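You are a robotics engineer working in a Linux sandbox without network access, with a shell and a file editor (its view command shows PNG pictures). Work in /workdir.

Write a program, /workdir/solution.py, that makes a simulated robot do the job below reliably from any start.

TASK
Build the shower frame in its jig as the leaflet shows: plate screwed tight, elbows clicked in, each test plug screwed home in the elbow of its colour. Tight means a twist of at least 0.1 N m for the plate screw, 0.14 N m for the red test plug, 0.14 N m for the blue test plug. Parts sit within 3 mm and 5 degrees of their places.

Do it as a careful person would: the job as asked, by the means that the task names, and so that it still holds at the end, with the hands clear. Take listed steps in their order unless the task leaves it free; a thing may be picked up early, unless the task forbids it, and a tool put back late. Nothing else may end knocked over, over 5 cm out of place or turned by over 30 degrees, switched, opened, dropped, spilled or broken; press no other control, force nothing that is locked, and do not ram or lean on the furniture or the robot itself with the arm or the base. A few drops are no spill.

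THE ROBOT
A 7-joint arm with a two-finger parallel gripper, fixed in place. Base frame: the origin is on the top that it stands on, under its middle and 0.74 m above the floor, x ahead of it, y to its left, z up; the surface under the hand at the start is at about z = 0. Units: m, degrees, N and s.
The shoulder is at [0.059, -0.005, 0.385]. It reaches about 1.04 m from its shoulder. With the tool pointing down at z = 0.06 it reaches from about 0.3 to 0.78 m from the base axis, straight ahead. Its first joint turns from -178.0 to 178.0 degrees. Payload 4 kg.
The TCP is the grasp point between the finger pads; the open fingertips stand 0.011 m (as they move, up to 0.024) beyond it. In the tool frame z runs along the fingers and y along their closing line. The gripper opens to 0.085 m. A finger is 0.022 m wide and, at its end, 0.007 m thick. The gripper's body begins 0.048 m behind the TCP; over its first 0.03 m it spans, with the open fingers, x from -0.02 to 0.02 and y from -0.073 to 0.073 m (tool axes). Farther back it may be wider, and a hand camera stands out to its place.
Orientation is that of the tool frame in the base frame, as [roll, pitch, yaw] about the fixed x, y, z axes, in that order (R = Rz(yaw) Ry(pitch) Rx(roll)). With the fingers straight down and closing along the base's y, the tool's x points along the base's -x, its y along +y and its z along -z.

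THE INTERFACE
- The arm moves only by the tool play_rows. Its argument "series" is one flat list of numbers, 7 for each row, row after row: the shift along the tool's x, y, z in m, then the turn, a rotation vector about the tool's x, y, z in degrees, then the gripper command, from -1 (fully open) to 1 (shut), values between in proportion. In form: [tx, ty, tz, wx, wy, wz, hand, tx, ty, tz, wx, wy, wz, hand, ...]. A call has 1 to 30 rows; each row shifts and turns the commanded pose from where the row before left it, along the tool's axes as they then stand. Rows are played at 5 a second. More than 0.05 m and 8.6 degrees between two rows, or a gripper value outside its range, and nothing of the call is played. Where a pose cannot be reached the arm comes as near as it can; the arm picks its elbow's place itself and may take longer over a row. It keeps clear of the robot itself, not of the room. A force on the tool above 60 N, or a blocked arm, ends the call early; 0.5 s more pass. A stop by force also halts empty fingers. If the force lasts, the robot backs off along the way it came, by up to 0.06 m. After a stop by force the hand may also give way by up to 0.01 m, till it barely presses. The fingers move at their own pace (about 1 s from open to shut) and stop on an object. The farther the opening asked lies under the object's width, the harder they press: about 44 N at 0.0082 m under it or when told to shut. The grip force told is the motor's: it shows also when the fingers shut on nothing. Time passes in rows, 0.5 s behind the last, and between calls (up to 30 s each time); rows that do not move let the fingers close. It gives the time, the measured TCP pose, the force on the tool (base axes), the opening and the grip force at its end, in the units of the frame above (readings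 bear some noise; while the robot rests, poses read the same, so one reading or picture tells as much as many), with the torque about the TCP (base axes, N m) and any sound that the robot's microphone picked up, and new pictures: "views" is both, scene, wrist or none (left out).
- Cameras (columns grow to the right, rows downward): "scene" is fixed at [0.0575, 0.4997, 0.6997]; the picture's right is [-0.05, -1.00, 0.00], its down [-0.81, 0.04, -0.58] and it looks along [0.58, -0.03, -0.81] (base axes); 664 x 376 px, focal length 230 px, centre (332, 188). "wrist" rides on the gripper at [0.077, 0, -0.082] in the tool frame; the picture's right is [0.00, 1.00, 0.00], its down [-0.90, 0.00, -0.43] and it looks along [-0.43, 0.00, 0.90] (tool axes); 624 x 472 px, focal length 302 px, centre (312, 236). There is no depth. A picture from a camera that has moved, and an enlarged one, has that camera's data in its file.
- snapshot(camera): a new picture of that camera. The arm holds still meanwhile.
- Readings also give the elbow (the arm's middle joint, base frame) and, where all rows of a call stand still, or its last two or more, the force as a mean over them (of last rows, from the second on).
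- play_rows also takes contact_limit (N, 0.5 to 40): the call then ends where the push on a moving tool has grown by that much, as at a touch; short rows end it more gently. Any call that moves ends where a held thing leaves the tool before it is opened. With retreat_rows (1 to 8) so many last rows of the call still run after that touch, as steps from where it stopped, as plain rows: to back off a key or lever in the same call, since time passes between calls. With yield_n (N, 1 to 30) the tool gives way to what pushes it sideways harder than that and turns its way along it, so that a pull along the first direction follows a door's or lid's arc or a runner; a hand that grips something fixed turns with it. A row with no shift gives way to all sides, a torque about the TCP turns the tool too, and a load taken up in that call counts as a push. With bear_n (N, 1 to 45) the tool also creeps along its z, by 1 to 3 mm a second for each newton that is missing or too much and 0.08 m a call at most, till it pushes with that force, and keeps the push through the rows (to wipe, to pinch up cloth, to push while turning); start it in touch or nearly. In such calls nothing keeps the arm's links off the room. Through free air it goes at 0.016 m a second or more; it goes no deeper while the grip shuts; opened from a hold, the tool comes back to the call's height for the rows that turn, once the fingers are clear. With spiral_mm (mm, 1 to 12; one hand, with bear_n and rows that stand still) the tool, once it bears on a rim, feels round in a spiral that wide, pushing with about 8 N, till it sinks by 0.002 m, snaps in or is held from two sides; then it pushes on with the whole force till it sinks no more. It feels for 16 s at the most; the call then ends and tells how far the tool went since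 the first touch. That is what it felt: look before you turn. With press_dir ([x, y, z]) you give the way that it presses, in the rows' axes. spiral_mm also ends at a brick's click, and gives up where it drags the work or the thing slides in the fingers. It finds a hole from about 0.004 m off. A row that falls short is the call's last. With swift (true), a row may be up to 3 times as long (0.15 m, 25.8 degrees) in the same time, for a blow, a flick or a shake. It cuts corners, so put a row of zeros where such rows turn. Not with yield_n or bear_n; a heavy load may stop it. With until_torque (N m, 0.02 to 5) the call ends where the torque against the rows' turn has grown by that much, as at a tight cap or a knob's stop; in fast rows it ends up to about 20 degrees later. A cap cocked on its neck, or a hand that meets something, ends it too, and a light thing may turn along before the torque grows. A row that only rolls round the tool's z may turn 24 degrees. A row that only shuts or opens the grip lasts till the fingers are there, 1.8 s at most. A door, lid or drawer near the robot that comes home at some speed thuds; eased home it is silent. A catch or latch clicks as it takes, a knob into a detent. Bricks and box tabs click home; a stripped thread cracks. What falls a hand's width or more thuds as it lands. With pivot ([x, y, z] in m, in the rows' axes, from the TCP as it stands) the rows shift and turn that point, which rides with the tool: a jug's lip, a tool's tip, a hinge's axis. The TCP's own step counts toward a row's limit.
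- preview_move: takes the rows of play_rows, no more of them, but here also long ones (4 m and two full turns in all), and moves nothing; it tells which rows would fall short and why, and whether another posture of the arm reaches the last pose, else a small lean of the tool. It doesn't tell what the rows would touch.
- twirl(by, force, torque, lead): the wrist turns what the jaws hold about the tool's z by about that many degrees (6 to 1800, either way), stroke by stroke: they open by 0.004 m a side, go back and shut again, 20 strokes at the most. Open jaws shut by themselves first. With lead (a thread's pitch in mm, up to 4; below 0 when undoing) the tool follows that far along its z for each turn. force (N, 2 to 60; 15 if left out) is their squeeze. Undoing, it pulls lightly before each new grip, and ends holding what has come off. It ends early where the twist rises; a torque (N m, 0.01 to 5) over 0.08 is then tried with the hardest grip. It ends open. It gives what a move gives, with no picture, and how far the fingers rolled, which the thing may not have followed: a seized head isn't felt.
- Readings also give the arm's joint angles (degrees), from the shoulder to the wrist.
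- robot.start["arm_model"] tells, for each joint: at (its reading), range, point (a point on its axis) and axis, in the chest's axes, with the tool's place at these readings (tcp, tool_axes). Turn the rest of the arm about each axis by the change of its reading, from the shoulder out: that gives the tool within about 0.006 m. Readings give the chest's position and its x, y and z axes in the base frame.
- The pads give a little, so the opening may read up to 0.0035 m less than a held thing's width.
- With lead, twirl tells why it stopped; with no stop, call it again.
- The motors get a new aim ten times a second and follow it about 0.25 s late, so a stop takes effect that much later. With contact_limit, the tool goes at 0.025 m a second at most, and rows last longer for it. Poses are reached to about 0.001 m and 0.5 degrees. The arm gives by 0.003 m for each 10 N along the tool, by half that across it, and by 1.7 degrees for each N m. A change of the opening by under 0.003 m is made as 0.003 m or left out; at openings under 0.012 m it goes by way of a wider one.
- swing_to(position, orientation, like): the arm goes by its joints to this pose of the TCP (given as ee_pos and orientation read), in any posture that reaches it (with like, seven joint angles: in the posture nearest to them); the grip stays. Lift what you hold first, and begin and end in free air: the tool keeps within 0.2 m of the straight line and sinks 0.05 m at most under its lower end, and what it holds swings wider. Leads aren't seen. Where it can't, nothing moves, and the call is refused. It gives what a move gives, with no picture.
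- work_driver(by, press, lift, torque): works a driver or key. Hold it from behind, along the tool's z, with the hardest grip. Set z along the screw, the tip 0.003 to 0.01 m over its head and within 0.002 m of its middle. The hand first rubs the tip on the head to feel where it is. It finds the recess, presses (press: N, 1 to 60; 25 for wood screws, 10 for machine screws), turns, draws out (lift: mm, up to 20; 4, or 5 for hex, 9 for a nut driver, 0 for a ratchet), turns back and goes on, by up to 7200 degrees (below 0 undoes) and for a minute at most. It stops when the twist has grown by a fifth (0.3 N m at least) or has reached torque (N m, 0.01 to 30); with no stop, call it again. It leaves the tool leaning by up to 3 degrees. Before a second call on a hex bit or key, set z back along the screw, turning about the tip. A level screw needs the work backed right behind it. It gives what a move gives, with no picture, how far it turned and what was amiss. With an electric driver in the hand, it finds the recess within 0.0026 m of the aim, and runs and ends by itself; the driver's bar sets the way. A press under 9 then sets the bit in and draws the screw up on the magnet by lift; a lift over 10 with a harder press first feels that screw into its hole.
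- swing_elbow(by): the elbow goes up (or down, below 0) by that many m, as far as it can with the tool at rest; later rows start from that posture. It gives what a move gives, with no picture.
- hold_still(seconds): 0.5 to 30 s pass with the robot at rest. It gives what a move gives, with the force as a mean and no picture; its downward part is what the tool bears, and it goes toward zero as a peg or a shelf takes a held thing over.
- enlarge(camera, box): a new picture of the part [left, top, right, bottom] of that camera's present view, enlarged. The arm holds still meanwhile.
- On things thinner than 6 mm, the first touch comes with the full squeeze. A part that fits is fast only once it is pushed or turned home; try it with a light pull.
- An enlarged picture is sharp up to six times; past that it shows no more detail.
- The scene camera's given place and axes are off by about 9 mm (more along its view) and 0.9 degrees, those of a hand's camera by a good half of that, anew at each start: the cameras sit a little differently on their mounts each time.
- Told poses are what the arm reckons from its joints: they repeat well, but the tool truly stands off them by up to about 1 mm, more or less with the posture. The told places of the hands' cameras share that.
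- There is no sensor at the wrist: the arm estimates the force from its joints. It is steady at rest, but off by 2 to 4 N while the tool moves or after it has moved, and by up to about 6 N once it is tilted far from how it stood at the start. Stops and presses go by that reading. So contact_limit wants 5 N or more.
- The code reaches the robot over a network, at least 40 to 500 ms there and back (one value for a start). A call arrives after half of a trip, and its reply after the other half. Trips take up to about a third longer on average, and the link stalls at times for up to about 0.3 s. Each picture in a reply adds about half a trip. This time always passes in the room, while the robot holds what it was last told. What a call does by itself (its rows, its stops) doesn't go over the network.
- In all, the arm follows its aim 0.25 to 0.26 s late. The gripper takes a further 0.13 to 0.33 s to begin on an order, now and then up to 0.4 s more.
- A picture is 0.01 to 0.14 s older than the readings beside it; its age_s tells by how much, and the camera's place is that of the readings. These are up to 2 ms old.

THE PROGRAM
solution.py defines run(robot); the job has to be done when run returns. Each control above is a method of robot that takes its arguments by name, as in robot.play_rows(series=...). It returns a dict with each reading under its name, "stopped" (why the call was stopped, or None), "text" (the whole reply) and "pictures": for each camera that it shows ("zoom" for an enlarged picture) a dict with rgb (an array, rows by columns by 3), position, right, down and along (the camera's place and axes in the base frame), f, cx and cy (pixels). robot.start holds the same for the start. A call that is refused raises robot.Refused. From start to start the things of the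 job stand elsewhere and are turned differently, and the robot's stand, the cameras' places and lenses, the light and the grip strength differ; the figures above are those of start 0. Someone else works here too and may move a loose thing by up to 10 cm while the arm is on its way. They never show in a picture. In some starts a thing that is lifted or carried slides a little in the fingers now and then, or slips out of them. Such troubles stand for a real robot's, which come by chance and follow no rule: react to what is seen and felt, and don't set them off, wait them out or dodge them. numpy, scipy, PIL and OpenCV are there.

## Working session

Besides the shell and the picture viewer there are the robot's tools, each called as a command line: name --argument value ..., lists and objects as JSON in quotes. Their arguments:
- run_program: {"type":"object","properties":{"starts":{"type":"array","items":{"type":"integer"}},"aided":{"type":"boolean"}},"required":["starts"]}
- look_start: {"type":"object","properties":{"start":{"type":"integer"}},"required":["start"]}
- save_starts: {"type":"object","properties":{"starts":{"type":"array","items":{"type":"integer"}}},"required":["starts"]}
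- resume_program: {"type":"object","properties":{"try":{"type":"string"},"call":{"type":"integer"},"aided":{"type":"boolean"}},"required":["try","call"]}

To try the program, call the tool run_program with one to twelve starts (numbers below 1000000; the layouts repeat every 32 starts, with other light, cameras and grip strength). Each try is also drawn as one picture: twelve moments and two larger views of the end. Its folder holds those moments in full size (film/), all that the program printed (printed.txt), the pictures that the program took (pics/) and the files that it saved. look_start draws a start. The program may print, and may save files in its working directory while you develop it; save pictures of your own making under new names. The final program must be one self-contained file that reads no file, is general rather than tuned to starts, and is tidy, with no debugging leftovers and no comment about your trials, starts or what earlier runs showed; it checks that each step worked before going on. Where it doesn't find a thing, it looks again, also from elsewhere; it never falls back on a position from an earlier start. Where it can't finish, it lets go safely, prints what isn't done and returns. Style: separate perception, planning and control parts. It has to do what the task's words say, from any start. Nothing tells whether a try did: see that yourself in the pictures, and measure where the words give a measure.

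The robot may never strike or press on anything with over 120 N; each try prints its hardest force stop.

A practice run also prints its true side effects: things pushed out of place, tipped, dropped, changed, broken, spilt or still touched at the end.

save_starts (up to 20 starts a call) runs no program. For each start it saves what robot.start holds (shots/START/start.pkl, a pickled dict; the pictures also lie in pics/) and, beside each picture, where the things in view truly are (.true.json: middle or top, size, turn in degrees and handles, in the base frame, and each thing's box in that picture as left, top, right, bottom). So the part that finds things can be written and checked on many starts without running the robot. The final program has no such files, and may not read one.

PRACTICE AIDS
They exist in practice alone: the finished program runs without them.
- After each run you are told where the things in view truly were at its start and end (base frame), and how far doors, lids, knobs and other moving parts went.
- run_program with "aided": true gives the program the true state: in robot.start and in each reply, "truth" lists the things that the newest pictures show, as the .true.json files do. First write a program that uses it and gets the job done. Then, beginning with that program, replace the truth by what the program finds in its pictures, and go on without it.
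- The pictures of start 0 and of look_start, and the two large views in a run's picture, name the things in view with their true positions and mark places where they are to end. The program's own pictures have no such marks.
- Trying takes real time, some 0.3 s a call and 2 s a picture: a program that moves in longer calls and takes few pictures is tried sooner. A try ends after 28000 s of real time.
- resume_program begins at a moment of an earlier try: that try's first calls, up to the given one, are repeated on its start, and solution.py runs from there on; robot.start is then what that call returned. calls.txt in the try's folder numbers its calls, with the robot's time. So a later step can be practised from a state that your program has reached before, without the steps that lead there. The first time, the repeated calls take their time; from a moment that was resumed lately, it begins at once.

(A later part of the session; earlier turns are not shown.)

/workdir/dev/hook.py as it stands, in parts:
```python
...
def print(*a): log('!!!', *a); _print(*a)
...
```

```bash
cd /workdir && cat dev/mont.py; ls runs/062_start246/pics/*.png | sed 's/.*\///' | sed -n '35,75p' | tr '\n' ' '; ls runs/062_start246/film; sed -n 100,150p runs/062_start246/calls.txt | awk '{printf "%s:%s:%s  ", $1,$2,substr($4,1,5)} END{print ""}'
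```

```text
import sys
from PIL import Image, ImageDraw
import numpy as np
def mont(ims, path, cols=3, labels=None, scale=1.0):
    ims=[Image.open(i) if isinstance(i,str) else (Image.fromarray(i) if isinstance(i,np.ndarray) else i) for i in ims]
    if scale!=1: ims=[i.resize((int(i.width*scale),int(i.height*scale)),Image.LANCZOS) for i in ims]
    w=max(i.width for i in ims);h=max(i.height for i in ims)
    W=Image.new('RGB',(w*cols,h*((len(ims)+cols-1)//cols)))
    for k,i in enumerate(ims):
        W.paste(i,((k%cols)*w,(k//cols)*h))
        if labels: ImageDraw.Draw(W).text(((k%cols)*w+3,(k//cols)*h+3),str(labels[k]),fill=(255,255,0))
    W.save(path)
if __name__=='__main__':
    import os
    mont(sys.argv[4:],sys.argv[1],int(sys.argv[2]),[os.path.basename(f) for f in sys.argv[4:]],float(sys.argv[3]))
129_wrist.png 131_wrist.png 134_wrist.png 142_wrist.png 145_wrist.png 147_wrist.png 153_wrist.png 159_wrist.png 161_wrist.png 164_wrist.png 166_wrist.png 169_wrist.png 174_wrist.png 180_wrist.png 191_wrist.png 193_wrist.png 196_wrist.png 198_wrist.png 200_wrist.png 204_wrist.png 210_wrist.png 213_wrist.png 216_wrist.png 224_wrist.png 227_wrist.png 229_wrist.png 231_wrist.png 233_wrist.png 235_wrist.png 238_wrist.png 240_wrist.png 242_wrist.png 244_wrist.png 247_wrist.png 251_wrist.png 256_wrist.png 259_wrist.png 261_wrist.png 269_wrist.png 271_wrist.png 274_zoom.png 00_0s.png
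01_72s.png
02_108s.png
03_174s.png
04_283s.png
05_445s.png
06_614s.png
07_846s.png
08_1046s.png
09_1287s.png
10_1505s.png
11_1794s.png
100:183.4:play_  101:185.0:play_  102:185.1:snaps  103:187.5:play_  104:195.0:swing  105:195.1:snaps  106:197.6:swing  107:197.7:snaps  108:199.4:swing  109:201.0:play_  110:201.1:snaps  111:202.9:play_  112:207.7:play_  113:209.3:play_  114:211.2:play_  115:212.4:play_  116:215.2:swing  117:215.2:snaps  118:221.8:swing  119:221.9:snaps  120:231.7:swing  121:231.8:snaps  122:233.2:play_  123:237.7:swing  124:241.9:swing  125:243.6:play_  126:243.7:snaps  127:245.2:play_  128:246.7:play_  129:250.3:swing  130:254.0:swing  131:254.1:snaps  132:257.8:swing  133:257.9:snaps  134:264.5:swing  135:264.6:snaps  136:274.0:swing  137:274.1:snaps  138:282.6:swing  139:282.7:snaps  140:284.2:play_  141:288.8:swing  142:293.2:swing  143:294.8:play_  144:294.9:snaps  145:296.4:play_  146:299.4:play_  147:301.7:play_  148:303.6:play_  149:303.6:snaps  150:305.5:play_  
```

```bash
cd /workdir && cat src/60_skills.py
```

```text
# =============================================================================
# Skills: looking, finding, picking up and putting down
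# =============================================================================

def count_near(points, point):
    """How many of some points stand for the same small thing as a given one."""
    return sum(np.linalg.norm(other - point) < 8 * MM for other in points)


class Looker:
    """Takes the hand about by free ways and keeps the scene up to date."""

    def __init__(self, robot):
        self.arm, self.camera, self.scene = Arm(robot), Camera(), Scene()
        self.reach = Reach(robot.start)
        self.planner = Planner(self.reach, self.scene)
        self.first_picture = robot.start["pictures"]["wrist"]
        self.load, self.overview = None, []
        self.specks, self.blanks, self.doubts, self.misses = [], [], [], []

    def travel(self, goal):
        """Takes the hand to a pose by a free way."""
        arm, step = self.arm, 0.03 if self.load else 0.042
        for _ in range(6):
            up, hops, down = self.planner.route(arm.aim, arm.joints, goal, arm.opening, self.load)
            if gap(up[0], up[-1])[0] > self.planner.NO_CLIMB:
                arm.follow(paced(up, step))
                self.check_load()
                continue
            there = all(self.hop(joints) for joints in hops)
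            if there and np.any(np.greater(gap(down[0], goal), (0.01 * MM, 0.01))):
                there = arm.follow(paced(down, step), rest=2)
            self.check_load()
            if there:
                return arm.trust_readings()
        raise Trouble(f"the arm didn't get through: {arm.stopped or 'it fell short'}")

    def hop(self, joints):
        """Swings the arm into a posture or, if that is refused, takes the tool along the same way by rows."""
        arm, reach = self.arm, self.reach
        try:
            return arm.swing(reach.pose_of(joints), joints)
        except arm.robot.Refused:
            return arm.follow(paced([arm.aim, *reach.sweep(arm.joints, joints)[1:]], 0.03), rest=2)

    def open_hand(self):
        """Opens the fingers fully; higher up, if they would meet something where they are."""
        arm, planner = self.arm, self.planner
        if min(planner.clearance(arm.aim, opening) for opening in np.linspace(arm.opening, FULL_OPENING, 4)[1:]) < 2 * MM:
            up = planner.climb(arm.aim, self.scene.level + 0.17, arm.opening, None)
            if up:
                arm.follow(paced(up, 0.02))
        arm.grip(FULL_OPENING)

    def visit(self, spots):
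        """Takes the open hand to the first of some poses to which there is a free way."""
        self.open_hand()
        for spot in itertools.islice(spots, 8):
            with contextlib.suppress(NoWay):
                return self.travel(spot)
        raise NoWay("found no place to look from")

    def check_load(self):
        if self.load and self.arm.opening < self.load.width - min(4 * MM, self.load.width / 2):
            thing, hold, _ = self.load
            thing.pose, self.load = self.arm.pose @ hold, None
            thing.pose[2, 3], thing.lost = self.scene.level, True
            raise Trouble(f"the {thing.name} has left the fingers")

    def look(self, point=None, radius=None):
        """A view from where the hand is, enlarged round a point if a radius is given."""
        state = self.arm.pose, self.arm.opening, self.camera, self.load
        box = radius and View(self.first_picture, *state).box_round(point + np.vstack([np.eye(3), -np.eye(3)]) * radius)
        return View(self.arm.picture(box), *state)

    def look_at(self, thing):
        """A view that is enlarged if the thing is small."""
        return self.look() if thing.size > 0.06 else self.look(thing.middle, thing.size / 2 + 8 * MM)

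    def look_down_at(self, point, distance, radius=None, patch=0.0):
        """A view from about straight over a point."""
        self.visit(self.planner.viewpoints(point, distance, self.arm.aim, self.camera.mount, patch))
        return self.look(point, radius)

    def sweep(self, azimuths, roll, leans):
        for azimuth, lean in zip(azimuths, itertools.cycle(leans)):
            self.travel(self.reach.polar(0.36, azimuth, 0.36, roll, (lean, -10)))
            self.overview.append(self.look())

    def overlook(self):
        """Sweeps the camera over the whole bench, there and back."""
        scene, self.overview = self.scene, []
        self.open_hand()
        self.sweep((80, 50, 20, -10), 90, (18, 0))
        jig = scene.jig.pose
        if jig is None:
            matches = scene.chart(self.overview).match(scene.jig.pattern, scene.jig.yaws, scene.vacant, 1)
            jig = matches[0][1] if matches else np.eye(4)
        ahead = heading(jig[:3, 0])
        self.sweep(np.arange(-40, ahead - 71, -30), 90, (0,))
        self.sweep(np.linspace(ahead - 75, min(ahead + 78, 85), 6), -90, (-18, -18, 0, -18, -8, -8))
        return self.overview

    def survey(self):
        """Calibrates the camera and finds the jig and the kit."""
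        arm, scene = self.arm, self.scene
        arm.move(shift(z=max(0, 0.36 - arm.pose[2, 3])) @ arm.pose)
        self.overlook()
        scene.level = self.camera.calibrate(self.overview)
        chart = scene.chart(self.overview)
        if not scene.search(chart, scene.jig):
            raise Trouble("can't find the jig")
        for thing in scene.things:
            if thing.pattern and thing.pose is None:
                scene.search(chart, thing)
        self.specks = scene.specks(chart)[:8]
        if all(stud.pose is not None for stud in scene.studs):
            scene.studs.sort(key=lambda stud: stud.pose[:3, 3] @ scene.jig.pose[:3, 1])

    def views_round(self, point, distance, count=3, apart=15, radius=None, taken=()):
        """Views of a spot from a few sides, which lie so many degrees apart and from those already taken."""
        views, mount = [], self.camera.mount
        self.open_hand()
        for spot in self.planner.viewpoints(point, distance, self.arm.aim, mount):
            eye = (spot @ mount)[:3, 3]
            if all(angle_between(eye - point, view.pose[:3, 3] - point) > apart for view in [*taken, *views]):
                with contextlib.suppress(NoWay):
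                    self.travel(spot)
                    views.append(self.look(point, radius))
            if len(views) == count:
                break
        if not views:
            raise NoWay("found no place to look from")
        return views

    def hunt(self, thing):
        """Finds a thing that isn't where it was, or whose place isn't known."""
        last, near = thing.pose, None if thing.pose is None else thing.middle
        thing.pose = None
        try:
            found = self.hunt_screw(thing, near) if thing in self.scene.screws else self.hunt_part(thing, near, last)
        finally:
            thing.lost = thing.pose is None
            thing.pose = last if thing.lost else thing.pose
        if not found:
            raise Trouble(f"can't find the {thing.name}")
        self.misses = []

    def look_round(self, thing):
        """Sees whether the loose things near one still lie where they did, and finds those that don't."""
        others = [other for other in self.scene.loose_near(thing, 0.2) if not other.lost]
        view = self.look_down_at(thing.middle, 0.33) if others else None
        for other in others:
            found = fit(other.shape, other.pose, [view], (3 * MM, 3 * MM, 0, 0, 0, 2), self.scene.bodies(other))
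            if found.count > 50 and found.support < 0.7 * other.sure:
                with contextlib.suppress(Trouble):
                    self.hunt(other)

    def hunt_part(self, thing, near, last):
        """Looks round a point and then all over the bench: for the thing on its foot, and else on any side."""
        scene = self.scene
        for centre, span in [(near, 0.25)] * (near is not None) + [(scene.jig.pose[:3, 3], 0.7)]:
            views = self.views_round(centre, 0.36, 4) if centre is near else self.overlook()
            if scene.search(scene.chart(views, centre[:2], (span + 0.1, span + 0.1)), thing, 0.68 * (thing.colours is not None)):
                return True
            if centre is near and scene.search_from(views, thing, [last], 0.72):
                return True
            spots = [] if thing.colours is None else [scene.guess(views, thing, centre[:2], span, self.misses)]
            if spots and centre is near and np.linalg.norm((spots[0] - near)[:2]) > 0.05:
                spots.append(scene.ground(near + 0.2 * EZ) + 0.02 * EZ)
            for spot in spots:
                with contextlib.suppress(NoWay):
                    views = self.views_round(spot, 0.19 + 0.45 * thing.size, 5, 28)
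                    if scene.search_anyhow(views, thing, spot[:2], 0.06 + 0.6 * thing.size):
                        return True
                self.misses.append(spot)
        return False

    def screw_places(self, near):
        """Points at which a screw may lie: round the point where it was, then all over the bench."""
        scene = self.scene

        def fresh(views, counts, *area):
            points = []
            for height, count in zip(LEDGES, counts):
                specks = scene.specks(scene.chart(views, *area, height=height))
                points += [point for point in specks if not count_near(self.blanks, point)][:count]
            return points

        if near is not None:
            yield scene.ground(near + 0.2 * EZ)
            points = fresh(self.views_round(near, 0.27), (6, 5, 3), near[:2], (0.2, 0.2))
            yield from sorted(points, key=lambda point: np.linalg.norm((point - near)[:2]))
        while self.specks:
            yield self.specks.pop(0)
        yield from fresh(self.overlook(), (8, 3, 2))

    def check_place(self, screw, point):
        """Takes a close look at a point, and from two more sides at what seems to be a screw. Tells how well one shows."""
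        with contextlib.suppress(NoWay):
            if self.scene.bears(point[None])[0]:
                view = self.look_down_at(point, 0.17, 0.025, 8 * MM)
                poses = self.scene.screw_poses(screw, point, view)
                if poses:
                    views = self.views_round(apply(poses[0], (0, 0, -6 * MM)), 0.17, 2, 20, 0.025, [view])
                    return self.scene.confirm_screw(screw, poses, [view, *views])
        return 0

    def hunt_screw(self, screw, near):
        """Takes the first screw that shows plainly; if none does, the best of the doubtful ones that is least tried."""
        doubtful = []
        for point in self.screw_places(near):
            merit = self.check_place(screw, point)
            if merit > 0.55:
                return True
            if merit > screw.sure:
                doubtful.append((merit - 0.2 * count_near(self.doubts, screw.middle), len(doubtful), screw.pose))
            else:
                self.blanks.append(point)
            screw.pose = None
        if doubtful:
            screw.pose = max(doubtful)[2]
            self.doubts.append(screw.middle)
        return bool(doubtful)

    def refit(self, thing, views, reach, height=1.0, frame=None, tilt=0.0):
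        """Corrects a thing's pose, which may be off by reach and height millimetres. Tells how well it showed; 0 if not."""
        others = self.scene.bodies(thing, self.load and self.load.thing)
        slack = (reach * MM, reach * MM, height * MM, tilt, tilt, min(15, np.degrees(2 * reach * MM / thing.size)))
        found = fit(thing.shape, thing.pose, views, slack, others, shift(*thing.middle) if frame is None else frame)
        if found.support > thing.sure and found.count > 30:
            thing.pose = found.pose
            return found.merit
        return 0

    def sight(self, thing, tool):
        """Views a thing from near, if it can be done with the hand turned like the given tool pose."""
        distance, mount = 0.15 + 0.5 * thing.size, self.camera.mount
        spots = [shift(*(thing.middle - apply(tool, mount[:3, 3] + scale * distance * turn(EY, -22)[:3, 2]))) @ tool
                 for scale in (1, 1.15, 0.9, 1.4)]
        self.visit(spot for spot in itertools.chain(spots, self.planner.viewpoints(thing.middle, distance, tool, mount))
                   if self.planner.effort(spot) < 2.5 and self.planner.clearance(spot, FULL_OPENING) > 0.015
                   and not (thing in self.scene.screws and self.scene.hidden(thing.middle, apply(spot, mount[:3, 3]), thing)))
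        return self.look_at(thing)


class Handler(Looker):
    """Picks things up and sets them down."""

    def fetch(self, thing, grasps, seats, **how):
        """Takes a thing up for one of the seats, by way of free bench if it lies badly. Returns that seat's number."""
        planner, screw, spared = self.planner, thing in self.scene.screws, [self.scene.stand, self.scene.driver]
        for moved in range(4):
            if thing.pose is None or thing.lost:
                self.hunt(thing)
            self.look_round(thing)
            if screw and not moved and planner.is_awkward(thing):
                with contextlib.suppress(NoWay):
                    self.drag(thing)
                    continue
            if planner.choose(thing, grasps, seats, 3 if screw and not moved else np.inf):
                break
            way = planner.way_to_turn(thing, grasps[0], seats[0][:3, 3]) if screw else planner.way_to_clear(thing)
            if way:
                self.relocate(thing, *way, **how)
            else:
                self.make_room(thing, spared)
        return self.pick(thing, grasps, seats, **how)

    def relocate(self, thing, grasps, spots, **how):
        self.set_down(spots[self.pick(thing, grasps, spots, **how)])

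    def make_room(self, thing, spared):
        """Takes away a loose part that hems a thing in, sparing it from then on, or else drags the thing into the open."""
        for other in self.scene.loose_near(thing, 0.05):
            way = other not in spared and not other.lost and self.planner.way_to_clear(other)
            if way:
                spared.append(other)
                self.relocate(other, *way)
                return self.hunt(other)
        self.drag(thing)

    def drag(self, thing):
        """Slides a hemmed-in part into the open under the tips of the shut fingers, if it still lies there."""
        arm, thing.lost = self.arm, True
        if self.refit(thing, self.views_round(thing.middle, 0.17 + 0.45 * thing.size, 2, 25), 6, 1.5):
            tool, slide = self.planner.way_to_drag(thing)
            arm.grip(0)
            self.travel(shift(z=0.03) @ tool)
            if not arm.move(shift(z=-6 * MM) @ tool, 0.002, contact_limit=6):
                arm.move(slide @ arm.aim, 0.003, bear_n=8, press_dir=(-tool[2, :3]).tolist())
                arm.aim, thing.pose = arm.pose, slide @ thing.pose
            arm.move(shift(z=0.035) @ arm.aim, 0.01)

    def approach(self, thing, grasps, seats):
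        """Brings the open fingers over a thing, looking as they go. Returns the grasp, the seat and the way left."""
        def plan():
            choice = self.planner.choose(thing, grasps, seats)
            if choice is None:
                raise Trouble(f"found no way to take the {thing.name}")
            return choice

        for _ in range(3):
            if thing.pose is None or thing.lost:
                self.hunt(thing)
            tilt = 4.0 * (thing not in self.scene.screws and thing.size < 0.1 and angle_between(thing.pose[:3, 2], EZ) > 5)
            thing.lost = not self.refit(thing, [self.sight(thing, plan()[0].on(thing))], 8, 1.5, tilt=tilt)
            if thing.lost:
                continue
            grasp, seat, opening = plan()
            tool, body = grasp.on(thing), apply(thing.pose, thing.shape.probes)
            near = body[np.linalg.norm(body - tool[:3, 3], axis=1) < 0.12]
            rise = (near[:, 2].max() + 0.012 - apply(tool, hand_shape(round(opening, 3)).probes)[:, 2].min()) * way_out(tool)
            self.arm.grip(opening)
            self.planner.failed.append(tool)
            self.travel(shift(*rise) @ tool)
            view = self.look_at(thing)
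            thing.lost = not (self.refit(thing, [view], 3, tilt=tilt) or self.scene.hidden(thing.middle, view.pose[:3, 3], thing))
            if not thing.lost:
                return grasp, seat, rise
        raise Trouble(f"the {thing.name} isn't where it was seen")

    def pick(self, thing, grasps, seats, feel=False, height=0.012):
        """Takes a thing up so that it can go on one of the seats. Returns that seat's number.

        With feel, the fingertips go down till they touch what the thing lies on.
        """
        arm = self.arm
        grasp, seat, rise = self.approach(thing, grasps, seats)
        tool = grasp.on(thing)
        arm.settle(shift(*rise) @ tool)
        if arm.move(shift(z=4 * MM * feel) @ tool, 0.005, contact_limit=9) and feel:
            arm.move(shift(z=-3 * MM) @ tool, 0.0015, contact_limit=6)
            thing.pose[2, 3] += np.clip((arm.pose - tool)[2, 3], -1.5 * MM, 1.5 * MM)
        if (arm.pose - tool)[2, 3] > 3 * MM:
            raise Trouble(f"the fingers met something on their way down to the {thing.name}")
        self.lift(thing, grasp, height)
        self.planner.failed.pop()
        self.blanks = []
        return [other is seat for other in seats].index(True)

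    def lift(self, thing, grasp, height):
        """Shuts the fingers on a thing, raises it a little and sees how it sits."""
        arm = self.arm
        arm.grip(0)
        tumbled = thing not in self.scene.screws and angle_between(thing.pose[:3, 2], EZ) > 15
        wider = 2 * MM + 3 * MM * tumbled + 0.035 * abs(grasp.askew[1, 2])
        if not (3 * MM < arm.opening if grasp.rough else -4 * MM < arm.opening - grasp.width < wider):
            thing.lost = tumbled or thing in self.scene.screws
            raise Trouble(f"the fingers closed to {arm.opening / MM:.0f} mm on the {thing.name}")
        width = 6 * MM if grasp.rough else min(arm.opening, grasp.width)
        self.load = Load(thing, grasp.askew @ inv(arm.pose) @ thing.pose, width)
        arm.move(shift(z=height) @ arm.aim, 0.008, rest=1)
        if grasp.rough:
            return
        view = self.look_at_load()
        try:
            self.weigh_up(view)
        except Trouble:  # low down, the hand's own shadow may hide the edges
            arm.move(shift(*0.06 * way_out(arm.aim)) @ arm.aim, 0.012, rest=1)
            self.weigh_up(self.look_at_load())

    def look_at_load(self):
        self.check_load()
        self.load.thing.pose = self.arm.pose @ self.load.hold
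        return self.look_at(self.load.thing)

    def weigh_up(self, view):
        """Sees how the load sits in the fingers, where it may have slid."""
        thing, hold, width = self.load
        pads = view.tool @ shift(z=fingertip(view.opening) - min(0.01, width / 3))

        def settled(pose, slide, sag):
            return fit(thing.shape, pose, [view], (slide, 1.5 * MM, slide, 1.5, sag, 1.5), frame=pads)

        found = settled(view.tool @ hold, MM, 1.5)
        slid = settled(settled(view.tool @ hold, 2.5 * MM if thing.size < 0.03 else 14 * MM, 10).pose, MM, 1.5)
        found = slid if slid.support > found.support + (0.15 if thing.size < 0.03 else 0.03) else found
        if found.support < thing.sure:
            raise Trouble(f"can't make out the {thing.name} in the fingers")
        self.load = Load(thing, inv(view.tool) @ found.pose, width)

    def straighten(self, tip):
        """Takes a round load to hang along the fingers, its tip where it was seen, if it nearly does."""
        hold = self.load.hold
        if angle_between(hold[:3, 2], -EZ) < 4:
            straight = tool_down((0, 0, 0), heading(hold[:3, 0]))
            self.load = self.load._replace(hold=shift(*(apply(hold, tip) - apply(straight, tip))) @ straight)

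    def line_up(self, seat, height, guides, peeks=()):
        """Brings the load to a height over seat(), which follows the guides as they are seen again."""
        views = []
        for peek in peeks:
            spots = [shift(*np.multiply(peek, scale)) @ shift(z=height) @ seat() @ inv(self.load.hold)
                     for scale in (1, 0.7, 0.4)]
            for spot in [spot for spot in spots if self.planner.is_free([spot, spot], 0.015, self.arm.opening, self.load)][:1]:
                self.travel(spot)
                views.append(self.look())
        self.travel(shift(z=height) @ seat() @ inv(self.load.hold))
        views.append(self.look_at_load())
        self.weigh_up(views[-1])
        for guide in guides:
            known = guide.pose
            if self.refit(guide, views, 2, frame=seat() if len(guides) == 1 else None) < 0.25:
                guide.pose = known

    def lower(self, seat, entry, offsets, force=10, above=1.5 * MM, beyond=2.5 * MM):
        """Sets the load on its seat, slowly from the entry height on. Returns the seat as it was felt.

        Where the load is pushed aside on its way it follows that push; where it meets a rim it tries beside it.
        """
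        arm, offsets, followed = self.arm, list(offsets), 0
        place = seat @ shift(*(np.array(offsets.pop(0)) * MM))
        while True:
            tool = place @ inv(self.load.hold)
            arm.settle(shift(z=entry) @ tool)
            arm.move(shift(z=-beyond) @ tool, 0.002, contact_limit=force)
            self.check_load()
            left = arm.pose @ self.load.hold - place
            if left[2, 3] < above:
                return place
            if np.hypot(*left[:2, 3]) > 0.9 * MM and followed < 3:
                place, followed = shift(*(1.3 * left[:2, 3])) @ place, followed + 1
            elif offsets:
                place = seat @ shift(*(np.array(offsets.pop(0)) * MM))
            else:
                raise Trouble(f"the {self.load.thing.name} stays {left[2, 3] / MM:.0f} mm over its seat")

    def let_go(self, spare=4 * MM, rise=0.05):
        """Opens the fingers and rises clear of the load."""
        arm, (thing, hold, _) = self.arm, self.load
        thing.pose, self.load = arm.pose @ hold, None
        arm.grip(min(FULL_OPENING, max(arm.opening + 2 * spare + 2 * MM, 13 * MM)))
        arm.move(shift(*rise * way_out(arm.aim)) @ arm.aim, 0.02, rest=1)

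    def put_aside(self):
        """Sets the load down on free bench or, if there is no way there, on what lies under it."""
        thing, hold, width = self.load
        thing.pose = self.arm.pose @ hold
        for spot in self.planner.places_to_release(thing, Grasp(inv(hold), width, (), 0)):
            with contextlib.suppress(NoWay):
                return self.set_down(spot)
        self.sink()
        self.planner.failed.append(thing.pose @ inv(hold))

    def set_down(self, spot):
        self.travel(shift(z=0.02) @ spot @ inv(self.load.hold))
        self.sink()

    def sink(self):
        """Lowers the load till it touches, and lets it go."""
        arm, (thing, hold, _) = self.arm, self.load
        height = apply(arm.aim @ hold, thing.shape.probes)[:, 2].min() - self.scene.level
        arm.move(shift(z=-height - 4 * MM) @ arm.aim, 0.003, contact_limit=7)
        self.check_load()
        self.let_go()
        thing.lost = thing not in self.scene.screws

    def press_down(self, tool, opening, height, done):
        """Comes down from a height and presses with the fingertips, harder and harder till done() is true."""
        arm = self.arm
        arm.grip(opening)
        self.travel(shift(z=height) @ tool)
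        arm.settle(shift(z=height - 2 * MM) @ tool)
        if not arm.move(shift(z=-5 * MM) @ tool, 0.002, contact_limit=6):
            for force in (25, 35, 45):
                if not done():
                    arm.bear(force)
            if not done():
                arm.move(shift(z=-2.5 * MM) @ arm.aim, 0.001, rest=2)
            arm.bear(2)
        arm.move(shift(z=0.03 + height) @ arm.aim, 0.01)
        return done()
```

```bash
cd /workdir/runs/062_start246/pics && python /workdir/dev/mont.py /tmp/m1.png 5 0.42 159_wrist.png 161_wrist.png 164_wrist.png 166_wrist.png 169_wrist.png 174_wrist.png 180_wrist.png 191_wrist.png 193_wrist.png 196_wrist.png 198_wrist.png 200_wrist.png 204_wrist.png 210_wrist.png 213_wrist.png 216_wrist.png 224_wrist.png 227_wrist.png 229_wrist.png 231_wrist.png 233_wrist.png 235_wrist.png 238_wrist.png 240_wrist.png 242_wrist.png 244_wrist.png 247_wrist.png 251_wrist.png 256_wrist.png 259_wrist.png
```

```text
(no output)
```

View /tmp/m1.png

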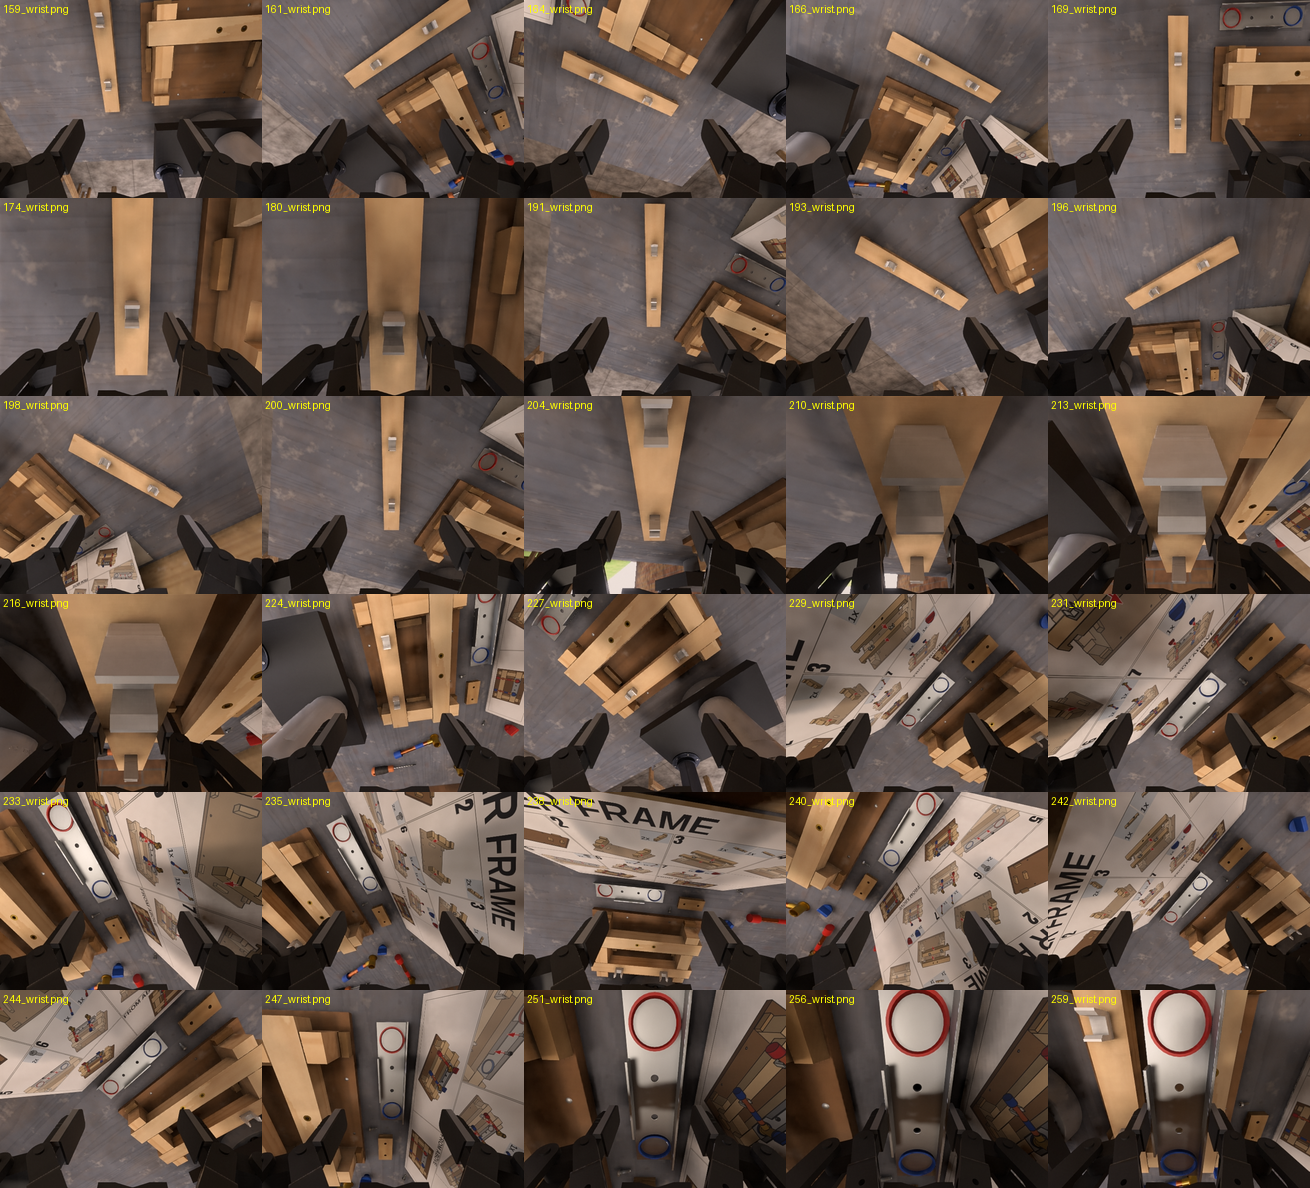

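```bash
cd /workdir && python - <<'E'
rows=[l.split() for l in open('runs/062_start246/calls.txt')]
p=0;out=[]
for r in rows:
    t=float(r[1]); out.append((int(r[0]),t-p,r[3][:2])); p=t
print(' '.join(f"{n}{k}{d:.1f}" for n,d,k in out if 600<=n<=725))
E
sed -n '644,733p' runs/063_start246/log.txt | grep -E "bear_n|===" | cut -c1-200; cat src/50_control.py
```

```text
600pl0.9 601pl1.2 602pl1.0 603pl1.4 604pl1.4 605pl2.2 606pl1.2 607pl1.2 608pl1.4 609pl1.2 610pl1.2 611pl1.1 612pl1.0 613pl2.1 614pl2.0 615sw2.2 616sn0.1 617sw3.8 618sn0.1 619sw4.3 620sn0.0 621sw7.5 622sn0.1 623pl2.0 624sw1.5 625pl1.6 626sn0.1 627pl1.5 628pl3.1 629pl1.6 630pl1.6 631sn0.1 632pl2.9 633sw3.0 634sw2.4 635pl1.6 636sn0.1 637pl1.9 638pl2.8 639pl1.6 640pl1.8 641pl1.8 642sw2.0 643sn0.1 644sw6.9 645sn0.1 646pl2.0 647sw5.6 648pl1.6 649pl1.4 650pl2.3 651pl2.0 652pl2.0 653pl2.0 654pl2.0 655pl1.9 656sw2.5 657sn0.1 658sw3.9 659sn0.1 660sw3.1 661sn0.1 662sw4.1 663sn0.1 664pl1.7 665sw1.5 666pl1.8 667sn0.2 668pl1.5 669pl3.0 670pl1.4 671pl1.6 672sn0.1 673pl2.6 674sw2.7 675pl1.6 676sn0.1 677pl2.0 678pl2.8 679pl1.7 680pl1.8 681pl1.8 682sw2.4 683sn0.1 684sw2.8 685sn0.1 686pl2.0 687sw2.8 688pl1.6 689pl1.4 690pl2.4 691pl2.0 692pl2.0 693pl2.0 694pl2.0 695sw2.5 696sn0.1 697sw2.6 698sw6.8 699sw2.8 700sn0.1 701sw5.5 702sw10.6 703sw2.8 704pl1.6 705en0.1 706pl1.9 707pl1.8 708en0.1 709pl1.5 710pl2.4 711pl1.6 712pl1.6 713en0.2 714pl2.8 715sw4.0 716pl1.6 717en0.1 718pl1.7 719pl2.0 720pl1.2 721pl2.0 722en0.1 723pl1.3 724sw10.0 725pl1.6
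=== 12 red elbow clicked in (call 572, cpu 72)
  #612 play_rows 7 {'bear_n': 25} t1114.1 [356.0, 143.0, 145.9] [-180.0, -0.1, 25.8] F[-2.2, -2.9, 24.7] T[-0.01, 0.32, 0.03] w19.2 g1 q[26, 30, 0, 128, -1, 21, 1] ez0.75
  #613 play_rows 7 {'bear_n': 35} t1116.3 [355.8, 142.8, 144.8] [-180.0, -0.1, 25.8] F[-4.5, -3.0, 34.3] T[-0.16, 0.39, 0.03] w19.6 g2 q[26, 30, 0, 128, -1, 21, 1] ez0.75 heard: snap
  #614 play_rows 7 {'bear_n': 2} t1118.3 [355.7, 142.9, 145.1] [-180.0, -0.1, 25.8] F[0.6, 0.1, 3.0] T[-0.12, 0.23, 0.03] w18.9 g0 q[26, 30, 0, 128, -1, 21, 1] ez0.75
=== 13 blue elbow clicked in (call 615, cpu 76)
  #652 play_rows 7 {'bear_n': 25} t1184.0 [356.6, -8.7, 145.8] [-179.9, -0.2, -1.7] F[-3.5, -0.3, 24.9] T[0.1, -0.19, 0.12] w19.6 g2 q[-2, 28, 0, 134, 1, 17, 0] ez0.76
  #653 play_rows 7 {'bear_n': 35} t1186.5 [357.0, -8.1, 144.9] [180.0, -0.2, -1.7] F[-4.6, 0.1, 35.0] T[0.04, 0.07, 0.13] w17.8 g9 q[-2, 29, 0, 134, 1, 17, -1] ez0.75 heard: snap
  #654 play_rows 7 {'bear_n': 2} t1188.0 [355.9, -8.5, 145.0] [180.0, -0.1, -1.8] F[0.9, 0.4, 1.6] T[0.02, -0.05, 0.11] w19.2 g0 q[-2, 29, 0, 134, 1, 18, 0] ez0.75 stopped in row 5: the held thing lef


# =============================================================================
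# Control: the arm, the fingers and the hand's camera
# =============================================================================

class Arm:
    """Turns poses into rows and keeps the newest readings."""

    def __init__(self, robot):
        self.robot = robot
        self.order, self.heard = -1.0, []
        self._note(robot.start)
        self.aim = self.pose

    def follow(self, poses, rest=0, wary=True, **options):
        """Plays a row for each pose and then still rows. Tells whether the arm got through."""
        poses = list(poses)
        poses += (poses[-1:] or [self.aim]) * rest
        for first in range(0, len(poses), 30):
            series, chain = [], [self.aim]
            for pose in poses[first:first + 30]:
                step = inv(self.aim) @ pose
                along, about = step[:3, 3].round(4), np.degrees(rotvec(step)).round(2)
                self.aim = self.aim @ twist([*along, *np.radians(about)])
                series += [*along, *about, self.order]
                chain.append(self.aim)
            self._note(self.robot.play_rows(series=[float(v) for v in series], **options))
            if wary and "leant on" in self.reply["text"]:
                self.aim = nearest_on(chain, self.pose)
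                passed = np.argmin([np.dot(gap(pose, self.aim), (1, MM)) for pose in chain])
                self.follow(paced([self.aim, *chain[passed::-1]], 0.03), wary=False)
                raise Trouble("the arm touched something and has backed off")
            distance, angle = gap(self.aim, self.pose)
            if self.stopped or distance > 8 * MM or angle > 3:
                self.aim = self.pose if "measured one" in (self.stopped or "") else nearest_on(chain, self.pose)
                return False
        return True

    def move(self, goal, step=0.04, rest=0, **options):
        """Goes to a pose in a straight line."""
        return self.follow(paced([self.aim, goal], step), rest, **options)

    def swing(self, goal, joints):
        """Goes to a pose by the joints, into the posture nearest to the given one. Tells whether it got there."""
        angles = Rotation.from_matrix(goal[:3, :3]).as_euler("xyz", degrees=True)
        self.call("swing_to", position=goal[:3, 3].tolist(), orientation=angles.tolist(), like=joints.tolist())
        if self.stopped or gap(goal, self.pose)[0] > 8 * MM:
            return False
        self.aim = goal
        return True

    def roll(self, degrees, rate=22.5, rest=0, **options):
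        """Turns the hand about its fingers, clockwise as seen from behind, by rate degrees a row at most."""
        count = max(1, int(np.ceil(abs(degrees) / rate)))
        return self.follow([self.aim @ turn(EZ, degrees * (i + 1) / count) for i in range(count)], rest, **options)

    def bear(self, force):
        """Pushes along the fingers with a force for a moment."""
        self.call("play_rows", series=[0, 0, 0, 0, 0, 0, self.order] * 7, bear_n=force)

    def trust_readings(self):
        """At rest in free air, draws the reckoned aim towards the pose that is read."""
        share = np.clip(gap(self.aim, self.pose)[0] / (1.5 * MM), 0.25, 0.9)
        position = blend(self.aim, self.pose, share)[:3, 3]
        self.aim = blend(self.aim, self.pose, 0.3)
        self.aim[:3, 3] = position

    def settle(self, goal):
        """Goes to a pose in free air, a second time if it lands beside it."""
        for _ in range(3):
            self.move(goal, 0.008, rest=1)
            self.trust_readings()
            if np.hypot(*(goal - self.pose)[:2, 3]) < 0.7 * MM:
                return

    def grip(self, opening):
        order = float(np.clip(1 - 2 * opening / FULL_OPENING, -1, 1))
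        if order != self.order or abs(opening - self.opening) > 2 * MM:
            self.order = order
            self.follow([], rest=1)

    def call(self, control, **arguments):
        """Uses a control that moves the arm by itself."""
        self._note(getattr(self.robot, control)(**arguments))
        self.aim = self.pose

    def picture(self, box=None):
        reply = self.robot.snapshot(camera="wrist") if box is None else self.robot.enlarge(camera="wrist", box=box)
        self._listen(reply)
        return reply["pictures"]["wrist" if box is None else "zoom"]

    def _listen(self, reply):
        self.heard += re.findall("[a-z]+", str(reply.get("heard", "")))

    def _note(self, reply):
        self.reply = reply
        self.pose = shift(*reply["ee_pos"])
        self.pose[:3, :3] = Rotation.from_euler("xyz", reply["orientation"], degrees=True).as_matrix()
        self.opening, self.joints = reply["gripper_width"], np.array(reply["joint angles"], float)
        self.force = np.array(reply.get("mean force", reply["force"]))
        self.stopped = reply.get("stopped")
        self._listen(reply)


def nearest_on(chain, pose):
    """Where on a chain of commanded poses the arm has stopped, or its own pose if that is far off."""
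    options = [blend(a, b, share) for a, b in zip(chain, chain[1:]) for share in np.linspace(0, 1, 9)]
    best = min(options, key=lambda option: np.dot(gap(option, pose), (1, MM)))
    return best if np.dot(gap(best, pose), (1, MM)) < 5 * MM else pose
```

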